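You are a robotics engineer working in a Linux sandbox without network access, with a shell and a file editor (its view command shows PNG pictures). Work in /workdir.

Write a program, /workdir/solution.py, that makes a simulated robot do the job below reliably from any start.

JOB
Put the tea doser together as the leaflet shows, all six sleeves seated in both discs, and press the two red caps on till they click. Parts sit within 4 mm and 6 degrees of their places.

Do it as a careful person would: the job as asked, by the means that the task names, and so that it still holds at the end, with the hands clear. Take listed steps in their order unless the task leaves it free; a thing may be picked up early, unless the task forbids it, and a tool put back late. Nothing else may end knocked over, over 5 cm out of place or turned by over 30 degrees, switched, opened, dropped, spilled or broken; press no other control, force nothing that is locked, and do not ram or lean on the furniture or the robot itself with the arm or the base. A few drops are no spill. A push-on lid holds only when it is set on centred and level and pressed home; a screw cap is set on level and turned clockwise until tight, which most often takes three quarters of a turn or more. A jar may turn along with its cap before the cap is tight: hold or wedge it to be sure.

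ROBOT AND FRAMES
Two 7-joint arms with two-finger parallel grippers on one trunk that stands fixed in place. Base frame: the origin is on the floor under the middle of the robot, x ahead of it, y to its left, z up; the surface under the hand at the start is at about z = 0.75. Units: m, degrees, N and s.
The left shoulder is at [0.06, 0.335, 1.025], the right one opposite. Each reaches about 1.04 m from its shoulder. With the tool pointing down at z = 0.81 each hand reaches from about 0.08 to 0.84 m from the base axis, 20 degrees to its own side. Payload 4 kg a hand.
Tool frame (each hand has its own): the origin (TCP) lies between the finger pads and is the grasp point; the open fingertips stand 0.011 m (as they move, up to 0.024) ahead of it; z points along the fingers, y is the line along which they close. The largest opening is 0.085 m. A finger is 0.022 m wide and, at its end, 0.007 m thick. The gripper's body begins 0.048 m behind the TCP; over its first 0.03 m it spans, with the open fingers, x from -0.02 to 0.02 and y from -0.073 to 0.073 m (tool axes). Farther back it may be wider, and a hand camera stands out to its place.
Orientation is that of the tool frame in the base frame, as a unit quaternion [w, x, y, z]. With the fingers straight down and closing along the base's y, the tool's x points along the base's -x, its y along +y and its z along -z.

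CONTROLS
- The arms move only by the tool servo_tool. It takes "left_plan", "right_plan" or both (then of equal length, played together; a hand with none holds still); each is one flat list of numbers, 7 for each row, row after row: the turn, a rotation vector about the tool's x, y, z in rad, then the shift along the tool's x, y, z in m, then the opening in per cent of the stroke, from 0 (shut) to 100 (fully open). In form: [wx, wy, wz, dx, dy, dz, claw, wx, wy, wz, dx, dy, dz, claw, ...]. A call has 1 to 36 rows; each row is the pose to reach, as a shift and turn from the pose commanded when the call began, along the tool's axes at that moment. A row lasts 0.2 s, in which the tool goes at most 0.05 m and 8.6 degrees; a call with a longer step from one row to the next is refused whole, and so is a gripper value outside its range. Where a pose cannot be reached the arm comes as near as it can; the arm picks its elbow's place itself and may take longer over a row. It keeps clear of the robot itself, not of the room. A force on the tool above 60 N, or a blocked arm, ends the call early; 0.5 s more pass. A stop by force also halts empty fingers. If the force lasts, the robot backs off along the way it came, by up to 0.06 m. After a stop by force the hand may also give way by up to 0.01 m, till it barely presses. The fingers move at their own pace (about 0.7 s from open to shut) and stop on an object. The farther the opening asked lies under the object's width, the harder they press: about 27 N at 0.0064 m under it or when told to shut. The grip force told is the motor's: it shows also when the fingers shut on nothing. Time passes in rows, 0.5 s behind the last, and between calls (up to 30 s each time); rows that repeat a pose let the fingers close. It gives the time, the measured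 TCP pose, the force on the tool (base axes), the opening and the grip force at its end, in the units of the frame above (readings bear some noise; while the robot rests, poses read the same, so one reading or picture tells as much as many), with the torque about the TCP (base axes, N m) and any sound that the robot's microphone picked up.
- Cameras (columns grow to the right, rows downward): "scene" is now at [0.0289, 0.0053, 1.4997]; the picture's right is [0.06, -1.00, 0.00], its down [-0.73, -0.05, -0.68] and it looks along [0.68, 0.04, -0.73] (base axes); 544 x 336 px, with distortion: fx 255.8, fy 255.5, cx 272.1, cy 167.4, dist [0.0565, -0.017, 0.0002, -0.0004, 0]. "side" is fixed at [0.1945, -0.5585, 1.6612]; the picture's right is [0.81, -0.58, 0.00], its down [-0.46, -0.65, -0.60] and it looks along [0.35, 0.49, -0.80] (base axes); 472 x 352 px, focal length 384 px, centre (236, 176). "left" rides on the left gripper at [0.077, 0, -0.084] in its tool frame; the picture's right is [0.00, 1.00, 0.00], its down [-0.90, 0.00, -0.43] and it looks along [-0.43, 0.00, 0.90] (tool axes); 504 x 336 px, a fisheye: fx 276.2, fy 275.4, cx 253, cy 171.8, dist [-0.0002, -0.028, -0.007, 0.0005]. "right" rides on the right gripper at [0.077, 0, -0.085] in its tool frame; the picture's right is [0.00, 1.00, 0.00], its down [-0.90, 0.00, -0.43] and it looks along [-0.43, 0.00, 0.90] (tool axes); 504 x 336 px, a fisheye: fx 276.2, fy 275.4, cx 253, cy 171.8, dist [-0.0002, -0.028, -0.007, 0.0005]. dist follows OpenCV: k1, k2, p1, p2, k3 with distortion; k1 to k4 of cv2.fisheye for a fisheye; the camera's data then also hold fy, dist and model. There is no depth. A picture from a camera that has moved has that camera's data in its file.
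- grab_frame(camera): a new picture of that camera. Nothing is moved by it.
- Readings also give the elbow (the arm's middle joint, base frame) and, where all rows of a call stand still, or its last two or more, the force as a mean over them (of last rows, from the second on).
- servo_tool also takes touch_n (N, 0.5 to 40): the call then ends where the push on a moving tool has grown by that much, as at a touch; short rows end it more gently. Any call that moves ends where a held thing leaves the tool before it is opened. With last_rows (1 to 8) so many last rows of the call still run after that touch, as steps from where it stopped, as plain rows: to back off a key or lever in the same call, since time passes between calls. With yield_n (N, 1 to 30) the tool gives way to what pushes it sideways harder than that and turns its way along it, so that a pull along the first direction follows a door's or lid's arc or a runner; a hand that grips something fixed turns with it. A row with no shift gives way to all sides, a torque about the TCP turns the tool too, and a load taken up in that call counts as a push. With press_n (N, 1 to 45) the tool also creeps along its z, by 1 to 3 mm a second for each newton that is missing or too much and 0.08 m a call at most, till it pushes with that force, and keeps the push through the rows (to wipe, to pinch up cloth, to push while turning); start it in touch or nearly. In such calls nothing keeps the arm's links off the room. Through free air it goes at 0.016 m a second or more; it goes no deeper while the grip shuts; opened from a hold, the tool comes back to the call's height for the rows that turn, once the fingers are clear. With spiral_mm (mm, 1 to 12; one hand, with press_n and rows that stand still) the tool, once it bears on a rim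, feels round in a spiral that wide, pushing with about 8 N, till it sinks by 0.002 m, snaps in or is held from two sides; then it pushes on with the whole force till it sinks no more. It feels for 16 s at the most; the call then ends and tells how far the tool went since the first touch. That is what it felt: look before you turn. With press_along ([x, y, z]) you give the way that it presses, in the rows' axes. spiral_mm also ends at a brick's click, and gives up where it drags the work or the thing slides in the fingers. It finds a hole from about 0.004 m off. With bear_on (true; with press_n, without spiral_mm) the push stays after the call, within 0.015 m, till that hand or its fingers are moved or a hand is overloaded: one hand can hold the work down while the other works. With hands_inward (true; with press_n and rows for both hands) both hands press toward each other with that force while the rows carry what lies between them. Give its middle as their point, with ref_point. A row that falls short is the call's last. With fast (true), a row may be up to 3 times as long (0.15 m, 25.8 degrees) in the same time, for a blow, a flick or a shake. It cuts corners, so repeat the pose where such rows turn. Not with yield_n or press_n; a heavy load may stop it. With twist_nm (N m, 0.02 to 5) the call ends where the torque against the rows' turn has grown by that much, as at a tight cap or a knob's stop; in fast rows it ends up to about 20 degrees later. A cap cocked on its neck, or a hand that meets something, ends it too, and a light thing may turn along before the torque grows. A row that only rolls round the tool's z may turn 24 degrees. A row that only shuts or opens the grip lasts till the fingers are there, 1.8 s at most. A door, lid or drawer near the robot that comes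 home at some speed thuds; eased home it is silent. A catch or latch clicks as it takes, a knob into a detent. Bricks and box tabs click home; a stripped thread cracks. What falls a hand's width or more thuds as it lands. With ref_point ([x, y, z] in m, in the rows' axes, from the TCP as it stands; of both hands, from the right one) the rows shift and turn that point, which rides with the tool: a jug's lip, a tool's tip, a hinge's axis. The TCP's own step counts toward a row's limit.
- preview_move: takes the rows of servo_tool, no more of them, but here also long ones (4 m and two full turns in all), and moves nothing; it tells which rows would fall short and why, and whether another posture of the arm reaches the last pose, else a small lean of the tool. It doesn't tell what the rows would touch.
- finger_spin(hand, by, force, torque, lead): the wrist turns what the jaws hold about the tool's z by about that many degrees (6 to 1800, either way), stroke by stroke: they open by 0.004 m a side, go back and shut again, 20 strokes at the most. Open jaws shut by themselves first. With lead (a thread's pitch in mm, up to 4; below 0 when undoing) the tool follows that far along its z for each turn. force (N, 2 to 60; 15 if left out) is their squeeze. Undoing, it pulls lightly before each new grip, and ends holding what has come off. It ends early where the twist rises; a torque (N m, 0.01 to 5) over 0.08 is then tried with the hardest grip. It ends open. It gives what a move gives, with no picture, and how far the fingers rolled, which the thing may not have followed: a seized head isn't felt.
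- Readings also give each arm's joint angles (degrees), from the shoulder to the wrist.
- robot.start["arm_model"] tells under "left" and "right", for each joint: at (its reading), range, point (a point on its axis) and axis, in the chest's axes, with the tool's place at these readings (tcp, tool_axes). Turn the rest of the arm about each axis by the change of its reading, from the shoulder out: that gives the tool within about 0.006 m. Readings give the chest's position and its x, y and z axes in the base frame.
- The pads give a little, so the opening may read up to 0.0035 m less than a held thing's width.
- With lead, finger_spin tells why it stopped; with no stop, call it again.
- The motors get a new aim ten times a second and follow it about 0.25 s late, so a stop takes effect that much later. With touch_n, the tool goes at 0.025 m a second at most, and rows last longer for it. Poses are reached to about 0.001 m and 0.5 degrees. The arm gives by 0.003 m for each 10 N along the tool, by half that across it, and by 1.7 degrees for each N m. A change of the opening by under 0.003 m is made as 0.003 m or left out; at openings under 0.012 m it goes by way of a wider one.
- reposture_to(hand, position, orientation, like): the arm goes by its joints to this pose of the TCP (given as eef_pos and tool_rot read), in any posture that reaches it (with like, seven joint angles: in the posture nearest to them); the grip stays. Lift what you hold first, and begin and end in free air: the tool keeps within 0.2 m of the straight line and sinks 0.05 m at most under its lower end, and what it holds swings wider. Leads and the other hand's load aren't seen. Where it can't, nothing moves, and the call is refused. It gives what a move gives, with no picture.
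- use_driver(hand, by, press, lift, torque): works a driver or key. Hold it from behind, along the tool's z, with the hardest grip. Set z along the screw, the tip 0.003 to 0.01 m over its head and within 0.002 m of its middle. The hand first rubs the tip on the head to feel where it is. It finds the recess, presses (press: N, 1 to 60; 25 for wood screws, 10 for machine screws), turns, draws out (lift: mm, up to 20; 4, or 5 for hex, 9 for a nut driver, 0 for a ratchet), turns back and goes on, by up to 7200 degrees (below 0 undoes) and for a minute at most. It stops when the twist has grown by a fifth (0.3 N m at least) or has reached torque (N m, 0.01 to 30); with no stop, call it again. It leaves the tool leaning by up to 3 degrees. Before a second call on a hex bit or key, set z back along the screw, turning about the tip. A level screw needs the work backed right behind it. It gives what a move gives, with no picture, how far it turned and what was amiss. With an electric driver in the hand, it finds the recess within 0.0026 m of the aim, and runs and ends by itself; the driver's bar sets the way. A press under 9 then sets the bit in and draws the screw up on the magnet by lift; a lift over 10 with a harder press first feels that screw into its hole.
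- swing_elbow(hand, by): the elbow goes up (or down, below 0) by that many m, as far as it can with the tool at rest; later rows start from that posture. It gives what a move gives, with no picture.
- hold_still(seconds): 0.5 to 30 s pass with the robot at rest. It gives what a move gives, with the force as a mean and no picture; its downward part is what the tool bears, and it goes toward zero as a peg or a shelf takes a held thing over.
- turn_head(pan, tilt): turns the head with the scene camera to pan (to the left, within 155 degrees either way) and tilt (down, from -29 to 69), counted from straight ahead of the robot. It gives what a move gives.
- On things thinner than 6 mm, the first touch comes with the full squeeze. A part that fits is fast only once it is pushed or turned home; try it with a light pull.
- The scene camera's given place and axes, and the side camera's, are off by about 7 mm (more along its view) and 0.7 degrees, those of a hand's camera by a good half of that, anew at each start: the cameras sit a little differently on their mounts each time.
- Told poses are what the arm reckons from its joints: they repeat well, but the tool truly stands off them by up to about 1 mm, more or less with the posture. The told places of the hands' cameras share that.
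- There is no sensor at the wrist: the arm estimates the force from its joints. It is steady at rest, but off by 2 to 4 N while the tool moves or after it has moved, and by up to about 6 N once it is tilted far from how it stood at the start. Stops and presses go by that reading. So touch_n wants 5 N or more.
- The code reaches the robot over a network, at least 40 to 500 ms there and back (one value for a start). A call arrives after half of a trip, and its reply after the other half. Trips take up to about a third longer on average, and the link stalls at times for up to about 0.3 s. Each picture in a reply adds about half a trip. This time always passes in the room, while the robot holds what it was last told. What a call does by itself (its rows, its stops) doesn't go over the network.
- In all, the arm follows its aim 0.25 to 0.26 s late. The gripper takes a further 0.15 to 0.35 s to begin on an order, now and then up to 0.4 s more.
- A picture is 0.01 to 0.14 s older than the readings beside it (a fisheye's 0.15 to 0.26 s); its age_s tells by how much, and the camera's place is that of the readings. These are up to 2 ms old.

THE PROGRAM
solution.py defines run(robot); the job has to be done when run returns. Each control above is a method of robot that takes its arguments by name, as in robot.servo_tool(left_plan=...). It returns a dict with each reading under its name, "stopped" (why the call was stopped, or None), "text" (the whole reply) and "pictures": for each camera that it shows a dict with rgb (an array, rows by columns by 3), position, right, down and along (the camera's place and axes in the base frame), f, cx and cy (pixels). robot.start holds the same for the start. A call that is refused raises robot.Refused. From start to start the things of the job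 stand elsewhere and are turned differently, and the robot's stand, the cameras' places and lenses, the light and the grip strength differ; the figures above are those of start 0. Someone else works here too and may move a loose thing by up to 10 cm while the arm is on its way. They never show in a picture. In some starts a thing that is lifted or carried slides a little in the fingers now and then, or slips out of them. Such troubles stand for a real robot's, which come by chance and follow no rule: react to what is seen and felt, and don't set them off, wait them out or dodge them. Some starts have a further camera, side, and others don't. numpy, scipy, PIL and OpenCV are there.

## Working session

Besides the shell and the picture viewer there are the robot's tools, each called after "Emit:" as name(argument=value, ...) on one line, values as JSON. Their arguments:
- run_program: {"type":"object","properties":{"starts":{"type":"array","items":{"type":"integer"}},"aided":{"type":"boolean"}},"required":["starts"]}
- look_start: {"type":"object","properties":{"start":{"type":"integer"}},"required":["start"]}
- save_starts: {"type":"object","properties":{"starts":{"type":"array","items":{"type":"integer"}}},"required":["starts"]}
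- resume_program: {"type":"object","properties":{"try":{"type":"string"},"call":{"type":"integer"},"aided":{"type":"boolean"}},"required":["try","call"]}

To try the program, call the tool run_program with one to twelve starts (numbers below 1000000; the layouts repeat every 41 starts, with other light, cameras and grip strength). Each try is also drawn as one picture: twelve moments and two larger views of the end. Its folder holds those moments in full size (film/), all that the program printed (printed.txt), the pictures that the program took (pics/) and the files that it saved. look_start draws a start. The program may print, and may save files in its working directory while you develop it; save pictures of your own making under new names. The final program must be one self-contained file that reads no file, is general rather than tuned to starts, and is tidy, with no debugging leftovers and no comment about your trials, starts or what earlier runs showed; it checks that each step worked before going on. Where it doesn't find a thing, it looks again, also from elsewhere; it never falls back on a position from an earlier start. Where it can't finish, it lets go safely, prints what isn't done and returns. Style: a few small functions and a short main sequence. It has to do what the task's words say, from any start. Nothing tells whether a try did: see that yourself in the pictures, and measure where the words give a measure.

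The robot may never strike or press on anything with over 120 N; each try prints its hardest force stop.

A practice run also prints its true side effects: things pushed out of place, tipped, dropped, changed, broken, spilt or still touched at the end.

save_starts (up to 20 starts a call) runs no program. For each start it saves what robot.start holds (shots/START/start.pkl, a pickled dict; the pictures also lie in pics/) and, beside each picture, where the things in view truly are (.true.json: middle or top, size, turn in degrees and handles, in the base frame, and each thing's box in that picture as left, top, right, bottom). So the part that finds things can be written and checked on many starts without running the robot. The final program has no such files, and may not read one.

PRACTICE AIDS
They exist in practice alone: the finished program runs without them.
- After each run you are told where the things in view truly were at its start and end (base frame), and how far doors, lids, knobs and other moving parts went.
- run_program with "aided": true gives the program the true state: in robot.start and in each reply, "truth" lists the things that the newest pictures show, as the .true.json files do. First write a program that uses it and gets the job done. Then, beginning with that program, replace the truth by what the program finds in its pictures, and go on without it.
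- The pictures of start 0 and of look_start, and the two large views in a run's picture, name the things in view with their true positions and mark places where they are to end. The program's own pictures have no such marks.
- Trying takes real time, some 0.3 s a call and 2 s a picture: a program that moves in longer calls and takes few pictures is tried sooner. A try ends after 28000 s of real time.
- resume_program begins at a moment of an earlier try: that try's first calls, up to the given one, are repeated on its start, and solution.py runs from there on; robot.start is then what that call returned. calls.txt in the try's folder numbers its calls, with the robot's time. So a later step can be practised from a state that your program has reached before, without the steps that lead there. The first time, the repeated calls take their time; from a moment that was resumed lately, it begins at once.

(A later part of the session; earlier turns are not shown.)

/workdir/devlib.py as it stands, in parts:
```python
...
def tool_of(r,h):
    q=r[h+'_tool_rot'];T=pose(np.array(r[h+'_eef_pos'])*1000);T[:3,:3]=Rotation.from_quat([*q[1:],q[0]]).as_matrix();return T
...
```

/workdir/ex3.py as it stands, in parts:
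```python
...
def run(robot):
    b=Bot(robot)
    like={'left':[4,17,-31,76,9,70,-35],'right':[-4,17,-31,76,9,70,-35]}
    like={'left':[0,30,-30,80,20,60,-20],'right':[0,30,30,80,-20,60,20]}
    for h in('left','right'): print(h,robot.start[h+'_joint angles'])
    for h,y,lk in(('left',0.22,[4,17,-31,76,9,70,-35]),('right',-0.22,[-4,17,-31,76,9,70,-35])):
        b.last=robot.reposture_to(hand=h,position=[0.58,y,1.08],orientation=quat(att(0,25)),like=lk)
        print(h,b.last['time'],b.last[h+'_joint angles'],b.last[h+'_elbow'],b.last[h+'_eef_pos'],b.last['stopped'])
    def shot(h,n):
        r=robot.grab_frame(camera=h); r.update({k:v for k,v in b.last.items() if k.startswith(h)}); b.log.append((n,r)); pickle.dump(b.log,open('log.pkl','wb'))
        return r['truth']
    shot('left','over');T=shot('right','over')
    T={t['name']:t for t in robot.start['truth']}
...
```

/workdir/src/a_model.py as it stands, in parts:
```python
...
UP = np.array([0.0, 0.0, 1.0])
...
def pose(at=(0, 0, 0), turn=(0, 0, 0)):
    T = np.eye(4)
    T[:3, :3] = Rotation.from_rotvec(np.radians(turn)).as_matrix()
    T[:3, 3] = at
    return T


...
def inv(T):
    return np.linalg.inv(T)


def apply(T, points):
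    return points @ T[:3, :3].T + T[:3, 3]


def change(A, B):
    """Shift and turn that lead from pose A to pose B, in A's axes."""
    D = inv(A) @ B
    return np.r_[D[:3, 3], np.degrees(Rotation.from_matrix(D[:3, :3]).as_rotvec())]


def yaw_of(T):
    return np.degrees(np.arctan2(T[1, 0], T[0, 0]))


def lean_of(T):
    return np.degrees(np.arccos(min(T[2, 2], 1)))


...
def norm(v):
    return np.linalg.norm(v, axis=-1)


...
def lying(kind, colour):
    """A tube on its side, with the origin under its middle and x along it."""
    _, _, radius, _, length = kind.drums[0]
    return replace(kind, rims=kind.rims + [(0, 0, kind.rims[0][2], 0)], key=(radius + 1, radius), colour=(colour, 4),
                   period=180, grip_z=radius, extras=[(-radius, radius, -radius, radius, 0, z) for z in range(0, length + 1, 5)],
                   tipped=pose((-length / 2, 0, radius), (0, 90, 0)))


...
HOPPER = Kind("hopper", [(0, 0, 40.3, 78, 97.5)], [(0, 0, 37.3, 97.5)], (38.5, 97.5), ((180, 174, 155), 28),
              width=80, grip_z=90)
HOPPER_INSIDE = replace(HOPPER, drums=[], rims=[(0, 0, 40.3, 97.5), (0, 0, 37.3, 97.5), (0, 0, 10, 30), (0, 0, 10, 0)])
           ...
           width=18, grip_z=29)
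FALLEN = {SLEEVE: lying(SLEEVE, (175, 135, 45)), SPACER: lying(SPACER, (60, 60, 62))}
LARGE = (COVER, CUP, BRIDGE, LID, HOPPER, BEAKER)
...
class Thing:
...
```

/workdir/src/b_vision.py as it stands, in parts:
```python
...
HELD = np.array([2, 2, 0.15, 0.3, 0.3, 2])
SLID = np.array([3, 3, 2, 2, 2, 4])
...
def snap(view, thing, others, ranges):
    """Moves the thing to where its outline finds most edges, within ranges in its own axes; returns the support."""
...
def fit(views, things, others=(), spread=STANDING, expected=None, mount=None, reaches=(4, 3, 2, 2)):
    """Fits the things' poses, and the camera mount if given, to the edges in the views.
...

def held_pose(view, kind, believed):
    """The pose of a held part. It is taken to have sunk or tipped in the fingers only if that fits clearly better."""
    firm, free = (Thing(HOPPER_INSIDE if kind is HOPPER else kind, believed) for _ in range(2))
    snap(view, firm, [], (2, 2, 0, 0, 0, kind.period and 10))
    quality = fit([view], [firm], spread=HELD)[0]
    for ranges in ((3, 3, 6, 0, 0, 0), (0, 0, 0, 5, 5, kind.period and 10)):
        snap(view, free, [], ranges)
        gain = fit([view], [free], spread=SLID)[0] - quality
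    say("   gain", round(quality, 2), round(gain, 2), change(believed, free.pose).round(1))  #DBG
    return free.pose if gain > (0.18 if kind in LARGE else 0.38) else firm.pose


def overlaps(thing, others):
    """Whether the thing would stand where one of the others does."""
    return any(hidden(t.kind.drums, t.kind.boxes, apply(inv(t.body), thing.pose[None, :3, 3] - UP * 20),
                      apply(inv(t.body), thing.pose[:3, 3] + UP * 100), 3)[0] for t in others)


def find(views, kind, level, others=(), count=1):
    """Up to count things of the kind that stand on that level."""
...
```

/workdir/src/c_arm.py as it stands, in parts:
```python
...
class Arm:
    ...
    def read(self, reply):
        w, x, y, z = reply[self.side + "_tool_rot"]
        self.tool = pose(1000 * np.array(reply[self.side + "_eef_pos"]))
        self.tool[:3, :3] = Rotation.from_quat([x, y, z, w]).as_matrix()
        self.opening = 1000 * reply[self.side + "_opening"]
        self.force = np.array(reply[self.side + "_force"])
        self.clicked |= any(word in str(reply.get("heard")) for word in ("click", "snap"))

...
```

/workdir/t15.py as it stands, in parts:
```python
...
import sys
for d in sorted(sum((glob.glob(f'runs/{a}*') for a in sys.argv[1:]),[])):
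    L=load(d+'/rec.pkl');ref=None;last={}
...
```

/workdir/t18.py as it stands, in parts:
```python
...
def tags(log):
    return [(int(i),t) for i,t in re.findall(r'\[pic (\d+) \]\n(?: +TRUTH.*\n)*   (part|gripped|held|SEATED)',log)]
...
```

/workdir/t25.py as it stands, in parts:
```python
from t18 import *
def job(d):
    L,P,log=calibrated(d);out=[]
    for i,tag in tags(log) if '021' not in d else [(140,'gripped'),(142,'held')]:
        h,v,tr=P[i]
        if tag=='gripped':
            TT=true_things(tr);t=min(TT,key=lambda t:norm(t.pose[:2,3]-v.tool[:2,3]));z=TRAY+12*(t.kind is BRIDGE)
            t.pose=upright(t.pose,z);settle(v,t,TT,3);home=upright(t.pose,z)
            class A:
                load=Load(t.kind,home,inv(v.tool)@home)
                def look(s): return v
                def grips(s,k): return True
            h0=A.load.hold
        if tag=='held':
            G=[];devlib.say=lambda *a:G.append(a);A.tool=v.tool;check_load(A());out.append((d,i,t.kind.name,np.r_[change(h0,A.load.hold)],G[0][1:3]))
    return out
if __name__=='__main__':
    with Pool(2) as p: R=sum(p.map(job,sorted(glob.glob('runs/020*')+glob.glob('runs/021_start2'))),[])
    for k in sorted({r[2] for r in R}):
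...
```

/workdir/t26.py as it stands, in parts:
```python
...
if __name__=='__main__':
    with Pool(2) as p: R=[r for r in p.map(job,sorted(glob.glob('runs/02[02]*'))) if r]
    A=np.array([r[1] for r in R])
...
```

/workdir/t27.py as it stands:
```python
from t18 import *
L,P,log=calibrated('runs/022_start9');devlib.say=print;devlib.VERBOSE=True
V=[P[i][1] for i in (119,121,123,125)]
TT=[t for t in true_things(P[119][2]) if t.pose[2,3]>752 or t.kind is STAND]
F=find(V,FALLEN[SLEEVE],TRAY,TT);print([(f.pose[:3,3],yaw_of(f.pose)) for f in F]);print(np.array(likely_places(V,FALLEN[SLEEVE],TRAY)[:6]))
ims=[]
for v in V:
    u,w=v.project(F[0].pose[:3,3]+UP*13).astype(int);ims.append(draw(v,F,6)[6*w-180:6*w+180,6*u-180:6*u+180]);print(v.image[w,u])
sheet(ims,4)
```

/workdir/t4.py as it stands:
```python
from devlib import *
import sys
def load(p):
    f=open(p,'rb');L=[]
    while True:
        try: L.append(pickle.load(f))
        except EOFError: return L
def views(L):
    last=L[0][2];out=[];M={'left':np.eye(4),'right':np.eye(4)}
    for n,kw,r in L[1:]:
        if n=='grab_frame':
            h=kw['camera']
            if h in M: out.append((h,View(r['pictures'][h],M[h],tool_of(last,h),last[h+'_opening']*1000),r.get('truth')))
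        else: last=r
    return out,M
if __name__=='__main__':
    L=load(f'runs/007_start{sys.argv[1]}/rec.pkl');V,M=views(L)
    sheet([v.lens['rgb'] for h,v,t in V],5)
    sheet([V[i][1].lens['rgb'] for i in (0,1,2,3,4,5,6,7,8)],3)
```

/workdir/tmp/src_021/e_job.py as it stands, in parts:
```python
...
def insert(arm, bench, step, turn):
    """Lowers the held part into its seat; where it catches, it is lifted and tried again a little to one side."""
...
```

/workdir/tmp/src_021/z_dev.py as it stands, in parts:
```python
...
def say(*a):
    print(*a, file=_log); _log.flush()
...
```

View /workdir/tmp/a.png

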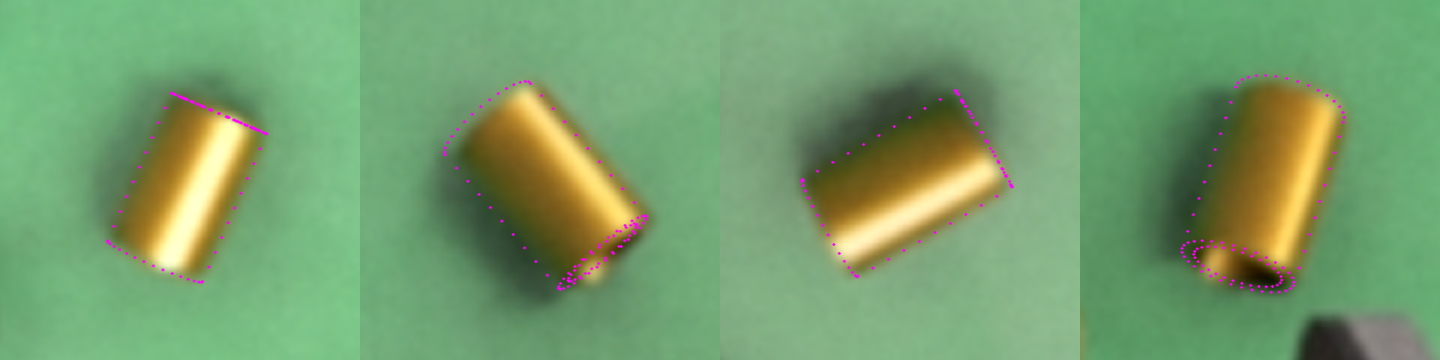

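```bash
cd /workdir && python - <<'EOF'
p='src/b_vision.py';s=open(p).read()
a=s.index('def held_pose(');b=s.index('def overlaps(')
s=s[:a]+'''def held_pose(view, kind, believed):
    """The pose of a held part. It is taken to have slid far in the fingers only if that fits clearly better."""
    shape, spread = (HOPPER_INSIDE, SLID) if kind is HOPPER else (kind, HELD)
    best = Thing(shape, believed)
    snap(view, best, [], (2, 2, 0, 0, 0, kind.period and 10))
    to_beat = fit([view], [best], spread=spread)[0] + (0.12 if kind in LARGE else 0.38)
    say("   firm", round(to_beat, 2), change(believed, best.pose).round(1))  #DBG
    for tip in (0, -6, 6, -12, 12):
        slid = Thing(shape, view.tool @ pose(turn=(0, tip, 0)) @ inv(view.tool) @ believed)
        for ranges in ((3, 3, 6, 0, 0, 0), (0, 0, 0, 4, 4, kind.period and 10)):
            snap(view, slid, [], ranges)
            quality = fit([view], [slid], spread=SLID, reaches=(3, 2, 2))[0]
        if quality > to_beat:
            best, to_beat = slid, quality
            say("   SLID", tip, round(quality, 2), change(believed, slid.pose).round(1))  #DBG
    return best.pose


'''+s[b:]
open(p,'w').write(s)
p='src/a_model.py';s=open(p).read()
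s=s.replace('rims=kind.rims + [(0, 0, kind.rims[0][2], 0)], ','rims=[], ').replace('(175, 135, 45)','(160, 125, 45)')
open(p,'w').write(s)
s=open('t25.py').read()
s=s.replace("glob.glob('runs/020*')","glob.glob('runs/02[02]*')").replace("G[0][1:3]","[G[0][1],max([g[2] for g in G if 'SLID' in g[0]]+[0])],[t['tilt'] for t in tr if norm(np.array(t['centre'])*1000-apply(v.tool@A.load.hold,UP*A.load.kind.key[1]/2))<25]").replace(",r[4])\n",",r[4],r[5])\n")
s=s.replace("if tag=='gripped':","if tag=='gripped':").replace("tags(log) if","tags2(log,L,P) if")
s=s.replace("def job(d):","""def tags2(log,L,P):
    out=[];on=False;last=None
    for i,(n,kw,r) in enumerate(L):
        if n!='grab_frame': 
            last=r
            if on and last[on+'_grasp_force']<5: on=False
        elif last[kw['camera']+'_grasp_force']>5 and last[kw['camera']+'_opening']>0.014:
            out.append((i,'held' if on else 'gripped'));on=kw['camera']
    return out
def job(d):""")
open('t25.py','w').write(s)
EOF
python t27.py | head -3; time python t25.py
```

```text
   cand sleeve [609. 215. 751.] 0.29 0.56
   cand sleeve [609. -88. 754.] 0.12 0.0
[(array([609.14, 214.72, 754.  ]), np.float64(155.48641260060631))]
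beaker 56 mean [-0.03 -0.16 -0.33 -0.22  0.03 -0.  ] sd [0.16 0.74 0.96 0.88 0.2  0.  ] q,gain [0.97 0.05] 0.89
bridge 34 mean [ 0.05  0.06 -0.26 -0.04  0.37 -0.05] sd [0.16 0.1  0.52 0.18 1.22 0.16] q,gain [0.87 0.07] 0.84
cap 75 mean [ 0.13 -0.1  -0.16 -0.23 -0.27  0.  ] sd [0.88 0.53 0.74 1.08 1.56 0.01] q,gain [1.2  0.03] 1.0
cover disc 34 mean [ 0.01  0.03 -0.07 -0.21  0.04  0.04] sd [0.11 0.15 0.05 0.11 0.07 0.34] q,gain [0.92 0.  ] 0.0
cup disc 36 mean [ 0.04 -0.   -0.07 -0.16  0.07  0.04] sd [0.06 0.05 0.07 0.13 0.11 0.1 ] q,gain [0.88 0.  ] 0.0
hopper 56 mean [ 0.32 -1.63  0.63 -1.11 -0.21  0.  ] sd [1.89 7.9  3.31 5.9  1.41 0.03] q,gain [0.73 0.05] 0.63
lid 32 mean [-0.06 -0.04  0.01  0.03  0.02  0.  ] sd [0.06 0.05 0.04 0.04 0.04 0.  ] q,gain [0.85 0.  ] 0.0
sleeve 318 mean [ 0.03 -0.09  0.   -0.06 -0.    0.  ] sd [0.29 0.33 0.01 0.11 0.1  0.  ] q,gain [1.03 0.  ] 0.0
spacer 41 mean [-0.03 -0.2  -0.01 -0.06  0.02 -0.  ] sd [0.22 0.24 0.01 0.1  0.04 0.  ] q,gain [1.03 0.  ] 0.0
runs/020_start4 304 hopper [ 0.05 -0.21  1.59 -0.14 -0.04  0.  ] [np.float64(0.76), 0] [1]
runs/020_start4 306 hopper [ 0.14 -0.51  1.59 -0.33 -0.09 -0.  ] [np.float64(0.65), 0] [1]
runs/020_start4 309 hopper [ 0.08 -0.24  1.62 -0.17 -0.05 -0.  ] [np.float64(0.72), 0] [1]
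runs/020_start6 35 beaker [ 0.39 -0.11 -1.53  0.04 -0.5  -0.  ] [np.float64(0.79), np.float64(0.83)] [0]
runs/020_start8 20 beaker [-0.52 -3.26 -1.35 -3.8   0.68 -0.  ] [np.float64(0.88), np.float64(0.89)] [0]
runs/020_start8 22 beaker [-0.49 -3.28 -1.36 -3.8   0.66 -0.  ] [np.float64(0.93), 0] [1]
runs/020_start8 25 beaker [-0.47 -3.25 -1.35 -3.8   0.63 -0.  ] [np.float64(1.03), 0] [1]
runs/021_start2 142 hopper [-0.74  2.34 -3.3   2.23  0.63 -0.02] [np.float64(0.45), np.float64(0.58)] [2]
runs/022_start11 207 bridge [-0.15  0.11 -1.17  0.28  2.99  0.04] [np.float64(0.63), np.float64(0.77)] [3]
runs/022_start11 209 bridge [-0.22  0.1  -1.17  0.28  3.    0.19] [np.float64(0.85), 0] [0]
runs/022_start11 224 cap [ 5.31 -2.97 -4.34 -5.97 -9.71 -0.02] [np.float64(0.89), np.float64(1.0)] [11]
runs/022_start11 228 cap [ 5.35 -3.02 -4.32 -5.98 -9.71 -0.02] [np.float64(1.33), 0] [5]
runs/022_start11 272 hopper [-1.13  6.63 -4.61  5.84  1.19 -0.03] [np.float64(0.57), np.float64(0.59)] [5]
runs/022_start11 275 hopper [-0.87  5.14 -5.11  4.87  1.01 -0.03] [np.float64(0.78), 0] [2]
runs/022_start11 279 hopper [-1.25  4.27 -5.31  4.3   1.27 -0.01] [np.float64(0.78), 0] [2]
runs/022_start15 207 bridge [-0.27 -0.07 -1.86 -0.36  4.2  -0.27] [np.float64(0.71), np.float64(0.8)] [3]
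runs/022_start15 209 bridge [-0.23 -0.05 -1.87 -0.35  4.13 -0.19] [np.float64(0.96), 0] [1]
runs/022_start15 228 cap [-0.1  -1.27 -2.29 -4.45 -0.34  0.07] [np.float64(0.93), np.float64(1.0)] [2]
runs/022_start17 305 hopper [  3.11 -15.18   2.62 -10.4   -2.13  -0.  ] [np.float64(0.6), np.float64(0.63)] [10]
runs/022_start17 321 hopper [  8.02 -34.53  11.59 -24.86  -5.69   0.03] [np.float64(0.44), np.float64(0.61)] [26]
runs/022_start17 327 hopper [ 11.03 -46.03  20.02 -34.78  -8.32   0.18] [np.float64(0.43), np.float64(0.53)] [36]
runs/022_start9 36 beaker [ 0.05  0.05 -4.88  0.88 -0.2   0.  ] [np.float64(0.62), np.float64(0.84)] [1]
runs/022_start9 39 beaker [ 0.13  0.16 -4.85  1.   -0.26  0.  ] [np.float64(1.04), 0] [0]
real	1m1.157s
user	1m56.630s
sys	0m3.686s
```

```bash
cd /workdir && cat > t28.py <<'EOF'
from t4 import *
for d in sorted(sum((glob.glob(f'runs/{a}*') for a in sys.argv[1:]),[])):
    L=load(d+'/rec.pkl');o=d
    for h in('left','right'):
        J=np.array([r[h+'_joint angles'] for n,kw,r in L[3:] if h+'_joint angles' in r]);E=np.array([r[h+'_elbow'] for n,kw,r in L[3:] if h+'_elbow' in r])
        o+=f' | {J.min(0).round().astype(int).tolist()} {J.max(0).round().astype(int).tolist()} ez {E[:,2].min():.2f}'
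    print(o.replace(', ',' '))
EOF
python t28.py 022; python - <<'EOF'
import sys; sys.path.insert(0,'/workdir')
from t4 import *
L=load('/workdir/runs/022_start9/rec.pkl')
for i in range(116,146):
    r=L[i][2]
    if 'left_elbow' in r: print(i,r['left_eef_pos'],r['left_joint angles'],r['left_elbow'])
EOF
```

```text
runs/022_start11 | [-168 -78 -128 49 -98 28 -52] [-12 58 -29 145 30 106 156] ez 1.11 | [-168 -67 -150 46 -102 3 -109] [11 66 -14 140 77 82 158] ez 1.18
runs/022_start13 | [-165 -85 -132 48 -96 9 -57] [-13 56 0 145 31 97 138] ez 1.05 | [-97 -4 -91 50 -12 10 -124] [20 79 -15 141 98 78 53] ez 1.11
runs/022_start14 | [-68 3 -75 26 -10 -11 -139] [43 68 28 130 106 94 47] ez 1.19 | [-94 3 -104 45 -10 22 -95] [10 89 -33 135 100 91 55] ez 1.04
runs/022_start15 | [-62 1 -72 21 -13 -100 -129] [82 78 78 125 95 82 51] ez 1.11 | [-77 1 -82 42 -13 -11 -85] [52 75 41 130 62 70 80] ez 1.14
runs/022_start17 | [-97 3 -90 24 -11 -23 -100] [44 68 49 127 76 96 61] ez 1.19 | [-89 -89 -81 37 -11 -14 -127] [176 78 124 145 103 101 78] ez 1.04
runs/022_start18 | [-82 3 -73 29 -10 -5 -136] [35 73 17 124 115 84 62] ez 1.15 | [-66 1 -80 42 -18 0 -106] [62 74 42 124 61 90 87] ez 1.15
runs/022_start19 | [-65 2 -84 46 -12 -10 -91] [41 62 13 132 74 78 55] ez 1.23 | [-63 1 -76 48 -13 -7 -106] [66 65 42 128 86 73 59] ez 1.21
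runs/022_start20 | [-77 -1 -82 28 -12 7 -131] [52 69 2 140 118 90 45] ez 1.18 | [-96 3 -86 50 -10 -4 -100] [16 79 -3 137 68 86 74] ez 1.11
runs/022_start23 | [-94 3 -82 39 -11 -15 -78] [24 60 28 132 68 80 53] ez 1.24 | [-62 0 -76 40 -51 -6 -106] [68 59 40 129 86 72 110] ez 1.24
runs/022_start9 | [-62 -89 -85 49 -11 -4 -128] [176 56 126 145 103 103 53] ez 1.03 | [-64 3 -81 24 -12 -4 -54] [22 69 -8 131 55 83 53] ez 1.18
116 [0.5702, 0.2284, 0.9605] [-5.0, 24.9, -30.0, 98.9, 31.6, 45.8, -50.1] [0.2332, 0.3511, 1.408]
117 [0.5703, 0.2285, 0.9913] [-6.1, 22.9, -31.3, 95.5, 28.7, 50.4, -46.9] [0.219, 0.3532, 1.4139]
118 [0.6001, 0.2099, 1.07] [-8.6, 19.3, -34.8, 88.6, 26.6, 52.4, -34.5] [0.1929, 0.3573, 1.423]
120 [0.6034, 0.3988, 0.9911] [-61.8, 55.8, -78.5, 82.2, 27.0, 61.6, 53.2] [0.2129, 0.6391, 1.2671]
122 [0.6506, 0.3419, 1.0032] [-12.1, 34.7, -28.5, 72.5, 28.9, 67.3, -54.8] [0.291, 0.3862, 1.372]
124 [0.5223, 0.3357, 0.9908] [18.5, 4.3, 21.6, 133.8, 52.9, -4.2, -51.9] [0.0939, 0.3249, 1.444]
126 [0.5821, 0.0007, 1.062] [14.9, 27.1, -36.2, 82.2, 39.5, 52.2, -47.9] [0.2439, 0.288, 1.4009]
128 [0.484, 0.2037, 0.9909] [-59.8, 39.6, -85.4, 114.2, 25.9, 35.9, 28.2] [0.1831, 0.563, 1.3531]
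130 [0.5305, 0.1479, 1.0021] [9.1, 27.1, -31.0, 85.7, 30.1, 68.4, -82.2] [0.247, 0.3059, 1.401]
132 [0.4017, 0.1401, 0.99] [24.6, 4.3, -33.8, 135.1, 74.5, 40.9, -117.5] [0.088, 0.3241, 1.4449]
134 [0.5242, 0.4431, 0.9899] [100.7, -64.6, 82.3, 94.7, 39.6, 69.3, 45.1] [0.1409, 0.6989, 1.2111]
136 [0.5707, 0.387, 1.0023] [140.7, -29.0, 126.0, 91.4, 37.7, 64.0, -59.0] [0.224, 0.4441, 1.3949]
138 [0.4416, 0.3801, 0.9903] [36.1, -10.0, 47.4, 144.8, 49.3, -3.1, -36.5] [0.0091, 0.376, 1.44]
140 [0.6628, 0.2427, 0.991] [134.0, -63.7, 89.3, 82.6, 49.5, 61.7, 25.7] [0.3281, 0.591, 1.2172]
142 [0.7104, 0.1868, 1.0027] [175.3, -56.1, 114.2, 49.5, 63.9, 91.5, -73.5] [0.406, 0.344, 1.2638]
144 [0.5812, 0.1801, 0.99] [151.1, -34.9, 103.8, 120.5, 96.0, 54.0, -102.0] [0.2731, 0.432, 1.3741]
```

```bash
cd /workdir && cat > t29.py <<'EOF'
from t4 import *
for d in sorted(sum((glob.glob(f'runs/{a}*') for a in sys.argv[1:]),[])):
    L=load(d+'/rec.pkl')
    for h in('left','right'):
        prev=None
        for i,(n,kw,r) in enumerate(L):
            if i<3 or h+'_elbow' not in r: continue
            J=r[h+'_joint angles'];T=tool_of(r,h);w=T[:3,3]-309.5*T[:3,2]-(60,335 if h=='left' else -335,1025)
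            cur=(i,T[:3,3].round().tolist(),round(yaw_of(T)),round(180-lean_of(T)),'wrist',w.round().tolist(),round(norm(w)),np.round(J[:4]).tolist())
            if prev and (abs(J[0])>110)!=(abs(prev[-1][0])>110): print(d[-10:],h,str(prev).replace('.0','')+'\n        -> '+str(cur).replace('.0',''))
            prev=cur
EOF
python t29.py 020 022_start1 022_start2
```

```text
22_start11 left (42, [580, -0, 1059], -15, 32, 'wrist', [361, -292, 297], 551, [-101, -46, -93, 83])
        -> (44, [570, 327, 848], -42, 35, 'wrist', [379, 110, 77], 402, [-164, -46, -124, 114])
22_start11 left (48, [570, 327, 793], -42, 35, 'wrist', [379, 110, 22], 395, [-166, -53, -128, 116])
        -> (50, [487, 114, 1001], 1, 35, 'wrist', [251, -224, 230], 408, [-87, -59, -69, 114])
22_start11 left (58, [612, 116, 984], 1, 35, 'wrist', [376, -222, 214], 486, [-106, -60, -82, 98])
        -> (60, [472, 274, 860], -45, 10, 'wrist', [374, -23, 140], 400, [-132, -48, -102, 114])
22_start11 left (100, [466, 373, 804], -65, 25, 'wrist', [350, 156, 60], 388, [-168, -52, -118, 117])
        -> (102, [532, 130, 1011], 8, 25, 'wrist', [343, -226, 266], 489, [-105, -66, -64, 97])
22_start11 left (102, [532, 130, 1011], 8, 25, 'wrist', [343, -226, 266], 489, [-105, -66, -64, 97])
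        -> (104, [575, 136, 996], 8, 25, 'wrist', [387, -220, 251], 511, [-111, -67, -69, 92])
22_start11 left (106, [576, 135, 995], 9, 25, 'wrist', [387, -222, 251], 512, [-111, -67, -69, 92])
        -> (107, [576, 135, 910], 9, 25, 'wrist', [387, -222, 166], 476, [-110, -75, -74, 100])
22_start11 left (111, [575, 135, 898], 9, 25, 'wrist', [387, -220, 154], 471, [-110, -76, -75, 101])
        -> (112, [575, 136, 995], 9, 25, 'wrist', [387, -220, 251], 511, [-111, -67, -69, 92])
22_start11 left (136, [463, 465, 805], 70, 15, 'wrist', [376, 56, 79], 388, [-144, -77, -84, 117])
        -> (138, [534, 93, 1012], 2, 15, 'wrist', [395, -244, 286], 545, [-110, -61, -74, 84])
22_start11 left (138, [534, 93, 1012], 2, 15, 'wrist', [395, -244, 286], 545, [-110, -61, -74, 84])
        -> (140, [578, 94, 996], 2, 15, 'wrist', [438, -243, 270], 569, [-116, -63, -78, 78])
22_start11 left (172, [563, 476, 794], 3, 25, 'wrist', [374, 134, 49], 400, [-160, -63, -106, 114])
        -> (174, [492, 144, 1001], -13, 25, 'wrist', [305, -163, 257], 431, [-99, -53, -72, 109])
22_start11 left (174, [492, 144, 1001], -13, 25, 'wrist', [305, -163, 257], 431, [-99, -53, -72, 109])
        -> (176, [612, 117, 984], -12, 25, 'wrist', [423, -193, 239], 523, [-115, -58, -84, 90])
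22_start11 right (189, [482, -236, 806], -50, 30, 'wrist', [323, 217, 49], 392, [-110, -54, -118, 117])
        -> (191, [581, 166, 1014], 47, 30, 'wrist', [414, 388, 257], 623, [-124, -41, -148, 65])
22_start11 right (267, [576, -110, 846], 25, 30, 'wrist', [376, 160, 89], 418, [-125, -45, -125, 112])
        -> (269, [550, 103, 1066], 41, 30, 'wrist', [373, 338, 310], 591, [-106, -41, -110, 73])
22_start11 right (269, [550, 103, 1066], 41, 30, 'wrist', [373, 338, 310], 591, [-106, -41, -110, 73])
        -> (271, [617, 160, 1037], 41, 30, 'wrist', [440, 394, 280], 654, [-117, -52, -115, 55])
22_start11 right (300, [570, -226, 1002], -35, 15, 'wrist', [444, 155, 276], 545, [-121, -50, -91, 84])
        -> (302, [440, -218, 989], 0, 45, 'wrist', [161, 116, 183], 270, [-64, -17, -79, 139])
22_start11 right (304, [579, 0, 1060], 15, 32, 'wrist', [361, 294, 297], 552, [-102, -43, -99, 83])
        -> (306, [588, -222, 849], 25, 30, 'wrist', [389, 48, 92], 402, [-141, -42, -127, 115])
22_start11 right (310, [588, -221, 794], 25, 30, 'wrist', [389, 47, 37], 394, [-143, -50, -130, 116])
        -> (312, [543, 98, 1056], 41, 30, 'wrist', [367, 331, 299], 577, [-106, -39, -113, 77])
22_start11 right (312, [543, 98, 1056], 41, 30, 'wrist', [367, 331, 299], 577, [-106, -39, -113, 77])
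        -> (314, [611, 157, 1039], 41, 30, 'wrist', [435, 390, 282], 648, [-117, -50, -117, 57])
22_start13 left (42, [581, 0, 1060], -15, 32, 'wrist', [362, -293, 298], 553, [-105, -36, -111, 83])
        -> (44, [573, 297, 848], -45, 35, 'wrist', [387, 88, 76], 404, [-163, -44, -129, 114])
22_start13 left (48, [573, 297, 793], -45, 35, 'wrist', [387, 87, 22], 398, [-165, -52, -132, 115])
        -> (50, [482, 67, 1000], -6, 35, 'wrist', [247, -249, 230], 419, [-84, -58, -71, 111])
22_start13 left (58, [607, 56, 984], -7, 35, 'wrist', [369, -260, 212], 498, [-103, -60, -84, 95])
        -> (60, [476, 238, 859], -40, 10, 'wrist', [376, -63, 139], 406, [-126, -50, -100, 114])
22_start13 left (100, [467, 330, 803], 70, 25, 'wrist', [362, -128, 59], 389, [-117, -85, -80, 117])
        -> (102, [529, 73, 1011], 4, 25, 'wrist', [339, -269, 266], 508, [-99, -60, -74, 93])
22_start13 left (112, [572, 76, 994], 3, 25, 'wrist', [380, -267, 249], 527, [-105, -62, -78, 89])
        -> (114, [464, 382, 859], 55, 10, 'wrist', [373, 5, 139], 398, [-134, -65, -84, 115])
22_start13 left (136, [460, 429, 805], 80, 20, 'wrist', [381, -12, 70], 388, [-134, -78, -85, 117])
        -> (138, [528, 35, 1010], -3, 20, 'wrist', [360, -296, 276], 542, [-101, -58, -80, 85])
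22_start13 left (148, [572, 34, 996], -2, 20, 'wrist', [405, -299, 261], 567, [-108, -59, -84, 79])
        -> (150, [454, 482, 861], 5, 10, 'wrist', [341, 143, 141], 396, [-158, -49, -100, 115])
22_start13 left (172, [559, 446, 795], -5, 25, 'wrist', [367, 122, 50], 390, [-160, -57, -113, 116])
        -> (174, [499, 111, 1002], -27, 25, 'wrist', [321, -163, 256], 442, [-100, -42, -85, 107])
22_start13 left (174, [499, 111, 1002], -27, 25, 'wrist', [321, -163, 256], 442, [-100, -42, -85, 107])
        -> (176, [609, 55, 986], -27, 25, 'wrist', [430, -221, 241], 540, [-115, -51, -97, 86])
22_start17 right (349, [524, -443, 991], 60, 35, 'wrist', [374, -262, 219], 507, [101, -66, 80, 95])
        -> (351, [570, -387, 1003], -35, 15, 'wrist', [444, -5, 277], 523, [140, -29, 124, 92])
22_start17 right (351, [570, -387, 1003], -35, 15, 'wrist', [444, -5, 277], 523, [140, -29, 124, 92])
        -> (353, [441, -380, 991], 0, 45, 'wrist', [163, -45, 186], 251, [37, -10, 48, 145])
22_start17 right (353, [441, -380, 991], 0, 45, 'wrist', [163, -45, 186], 251, [37, -10, 48, 145])
        -> (355, [664, -244, 991], 60, 35, 'wrist', [515, -63, 219], 563, [134, -63, 91, 82])
22_start17 right (381, [570, -387, 1003], -35, 15, 'wrist', [443, -5, 277], 523, [132, -56, 82, 92])
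        -> (383, [441, -380, 990], 0, 45, 'wrist', [163, -47, 185], 251, [103, -62, 52, 145])
22_start17 right (383, [441, -380, 990], 0, 45, 'wrist', [163, -47, 185], 251, [103, -62, 52, 145])
        -> (385, [664, -243, 991], 60, 35, 'wrist', [515, -62, 220], 564, [138, -80, 66, 82])
22_start17 right (411, [570, -387, 1003], -35, 15, 'wrist', [444, -6, 277], 524, [133, -58, 79, 92])
        -> (413, [442, -380, 991], 0, 45, 'wrist', [163, -45, 185], 250, [106, -64, 50, 145])
22_start17 right (413, [442, -380, 991], 0, 45, 'wrist', [163, -45, 185], 250, [106, -64, 50, 145])
        -> (415, [663, -243, 991], 60, 35, 'wrist', [515, -61, 220], 563, [139, -80, 64, 82])
22_start17 right (441, [570, -387, 1003], -35, 15, 'wrist', [443, -5, 276], 522, [132, -55, 83, 92])
        -> (443, [441, -380, 990], 0, 45, 'wrist', [162, -44, 184], 249, [103, -61, 52, 145])
22_start17 right (443, [441, -380, 990], 0, 45, 'wrist', [162, -44, 184], 249, [103, -61, 52, 145])
        -> (445, [664, -243, 991], 60, 35, 'wrist', [516, -63, 219], 564, [138, -79, 68, 82])
22_start17 right (451, [678, 29, 1026], 24, 38, 'wrist', [443, 291, 246], 584, [175, -60, 91, 78])
        -> (452, [472, -461, 1070], 0, 25, 'wrist', [282, -128, 326], 450, [102, -60, 54, 107])
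```

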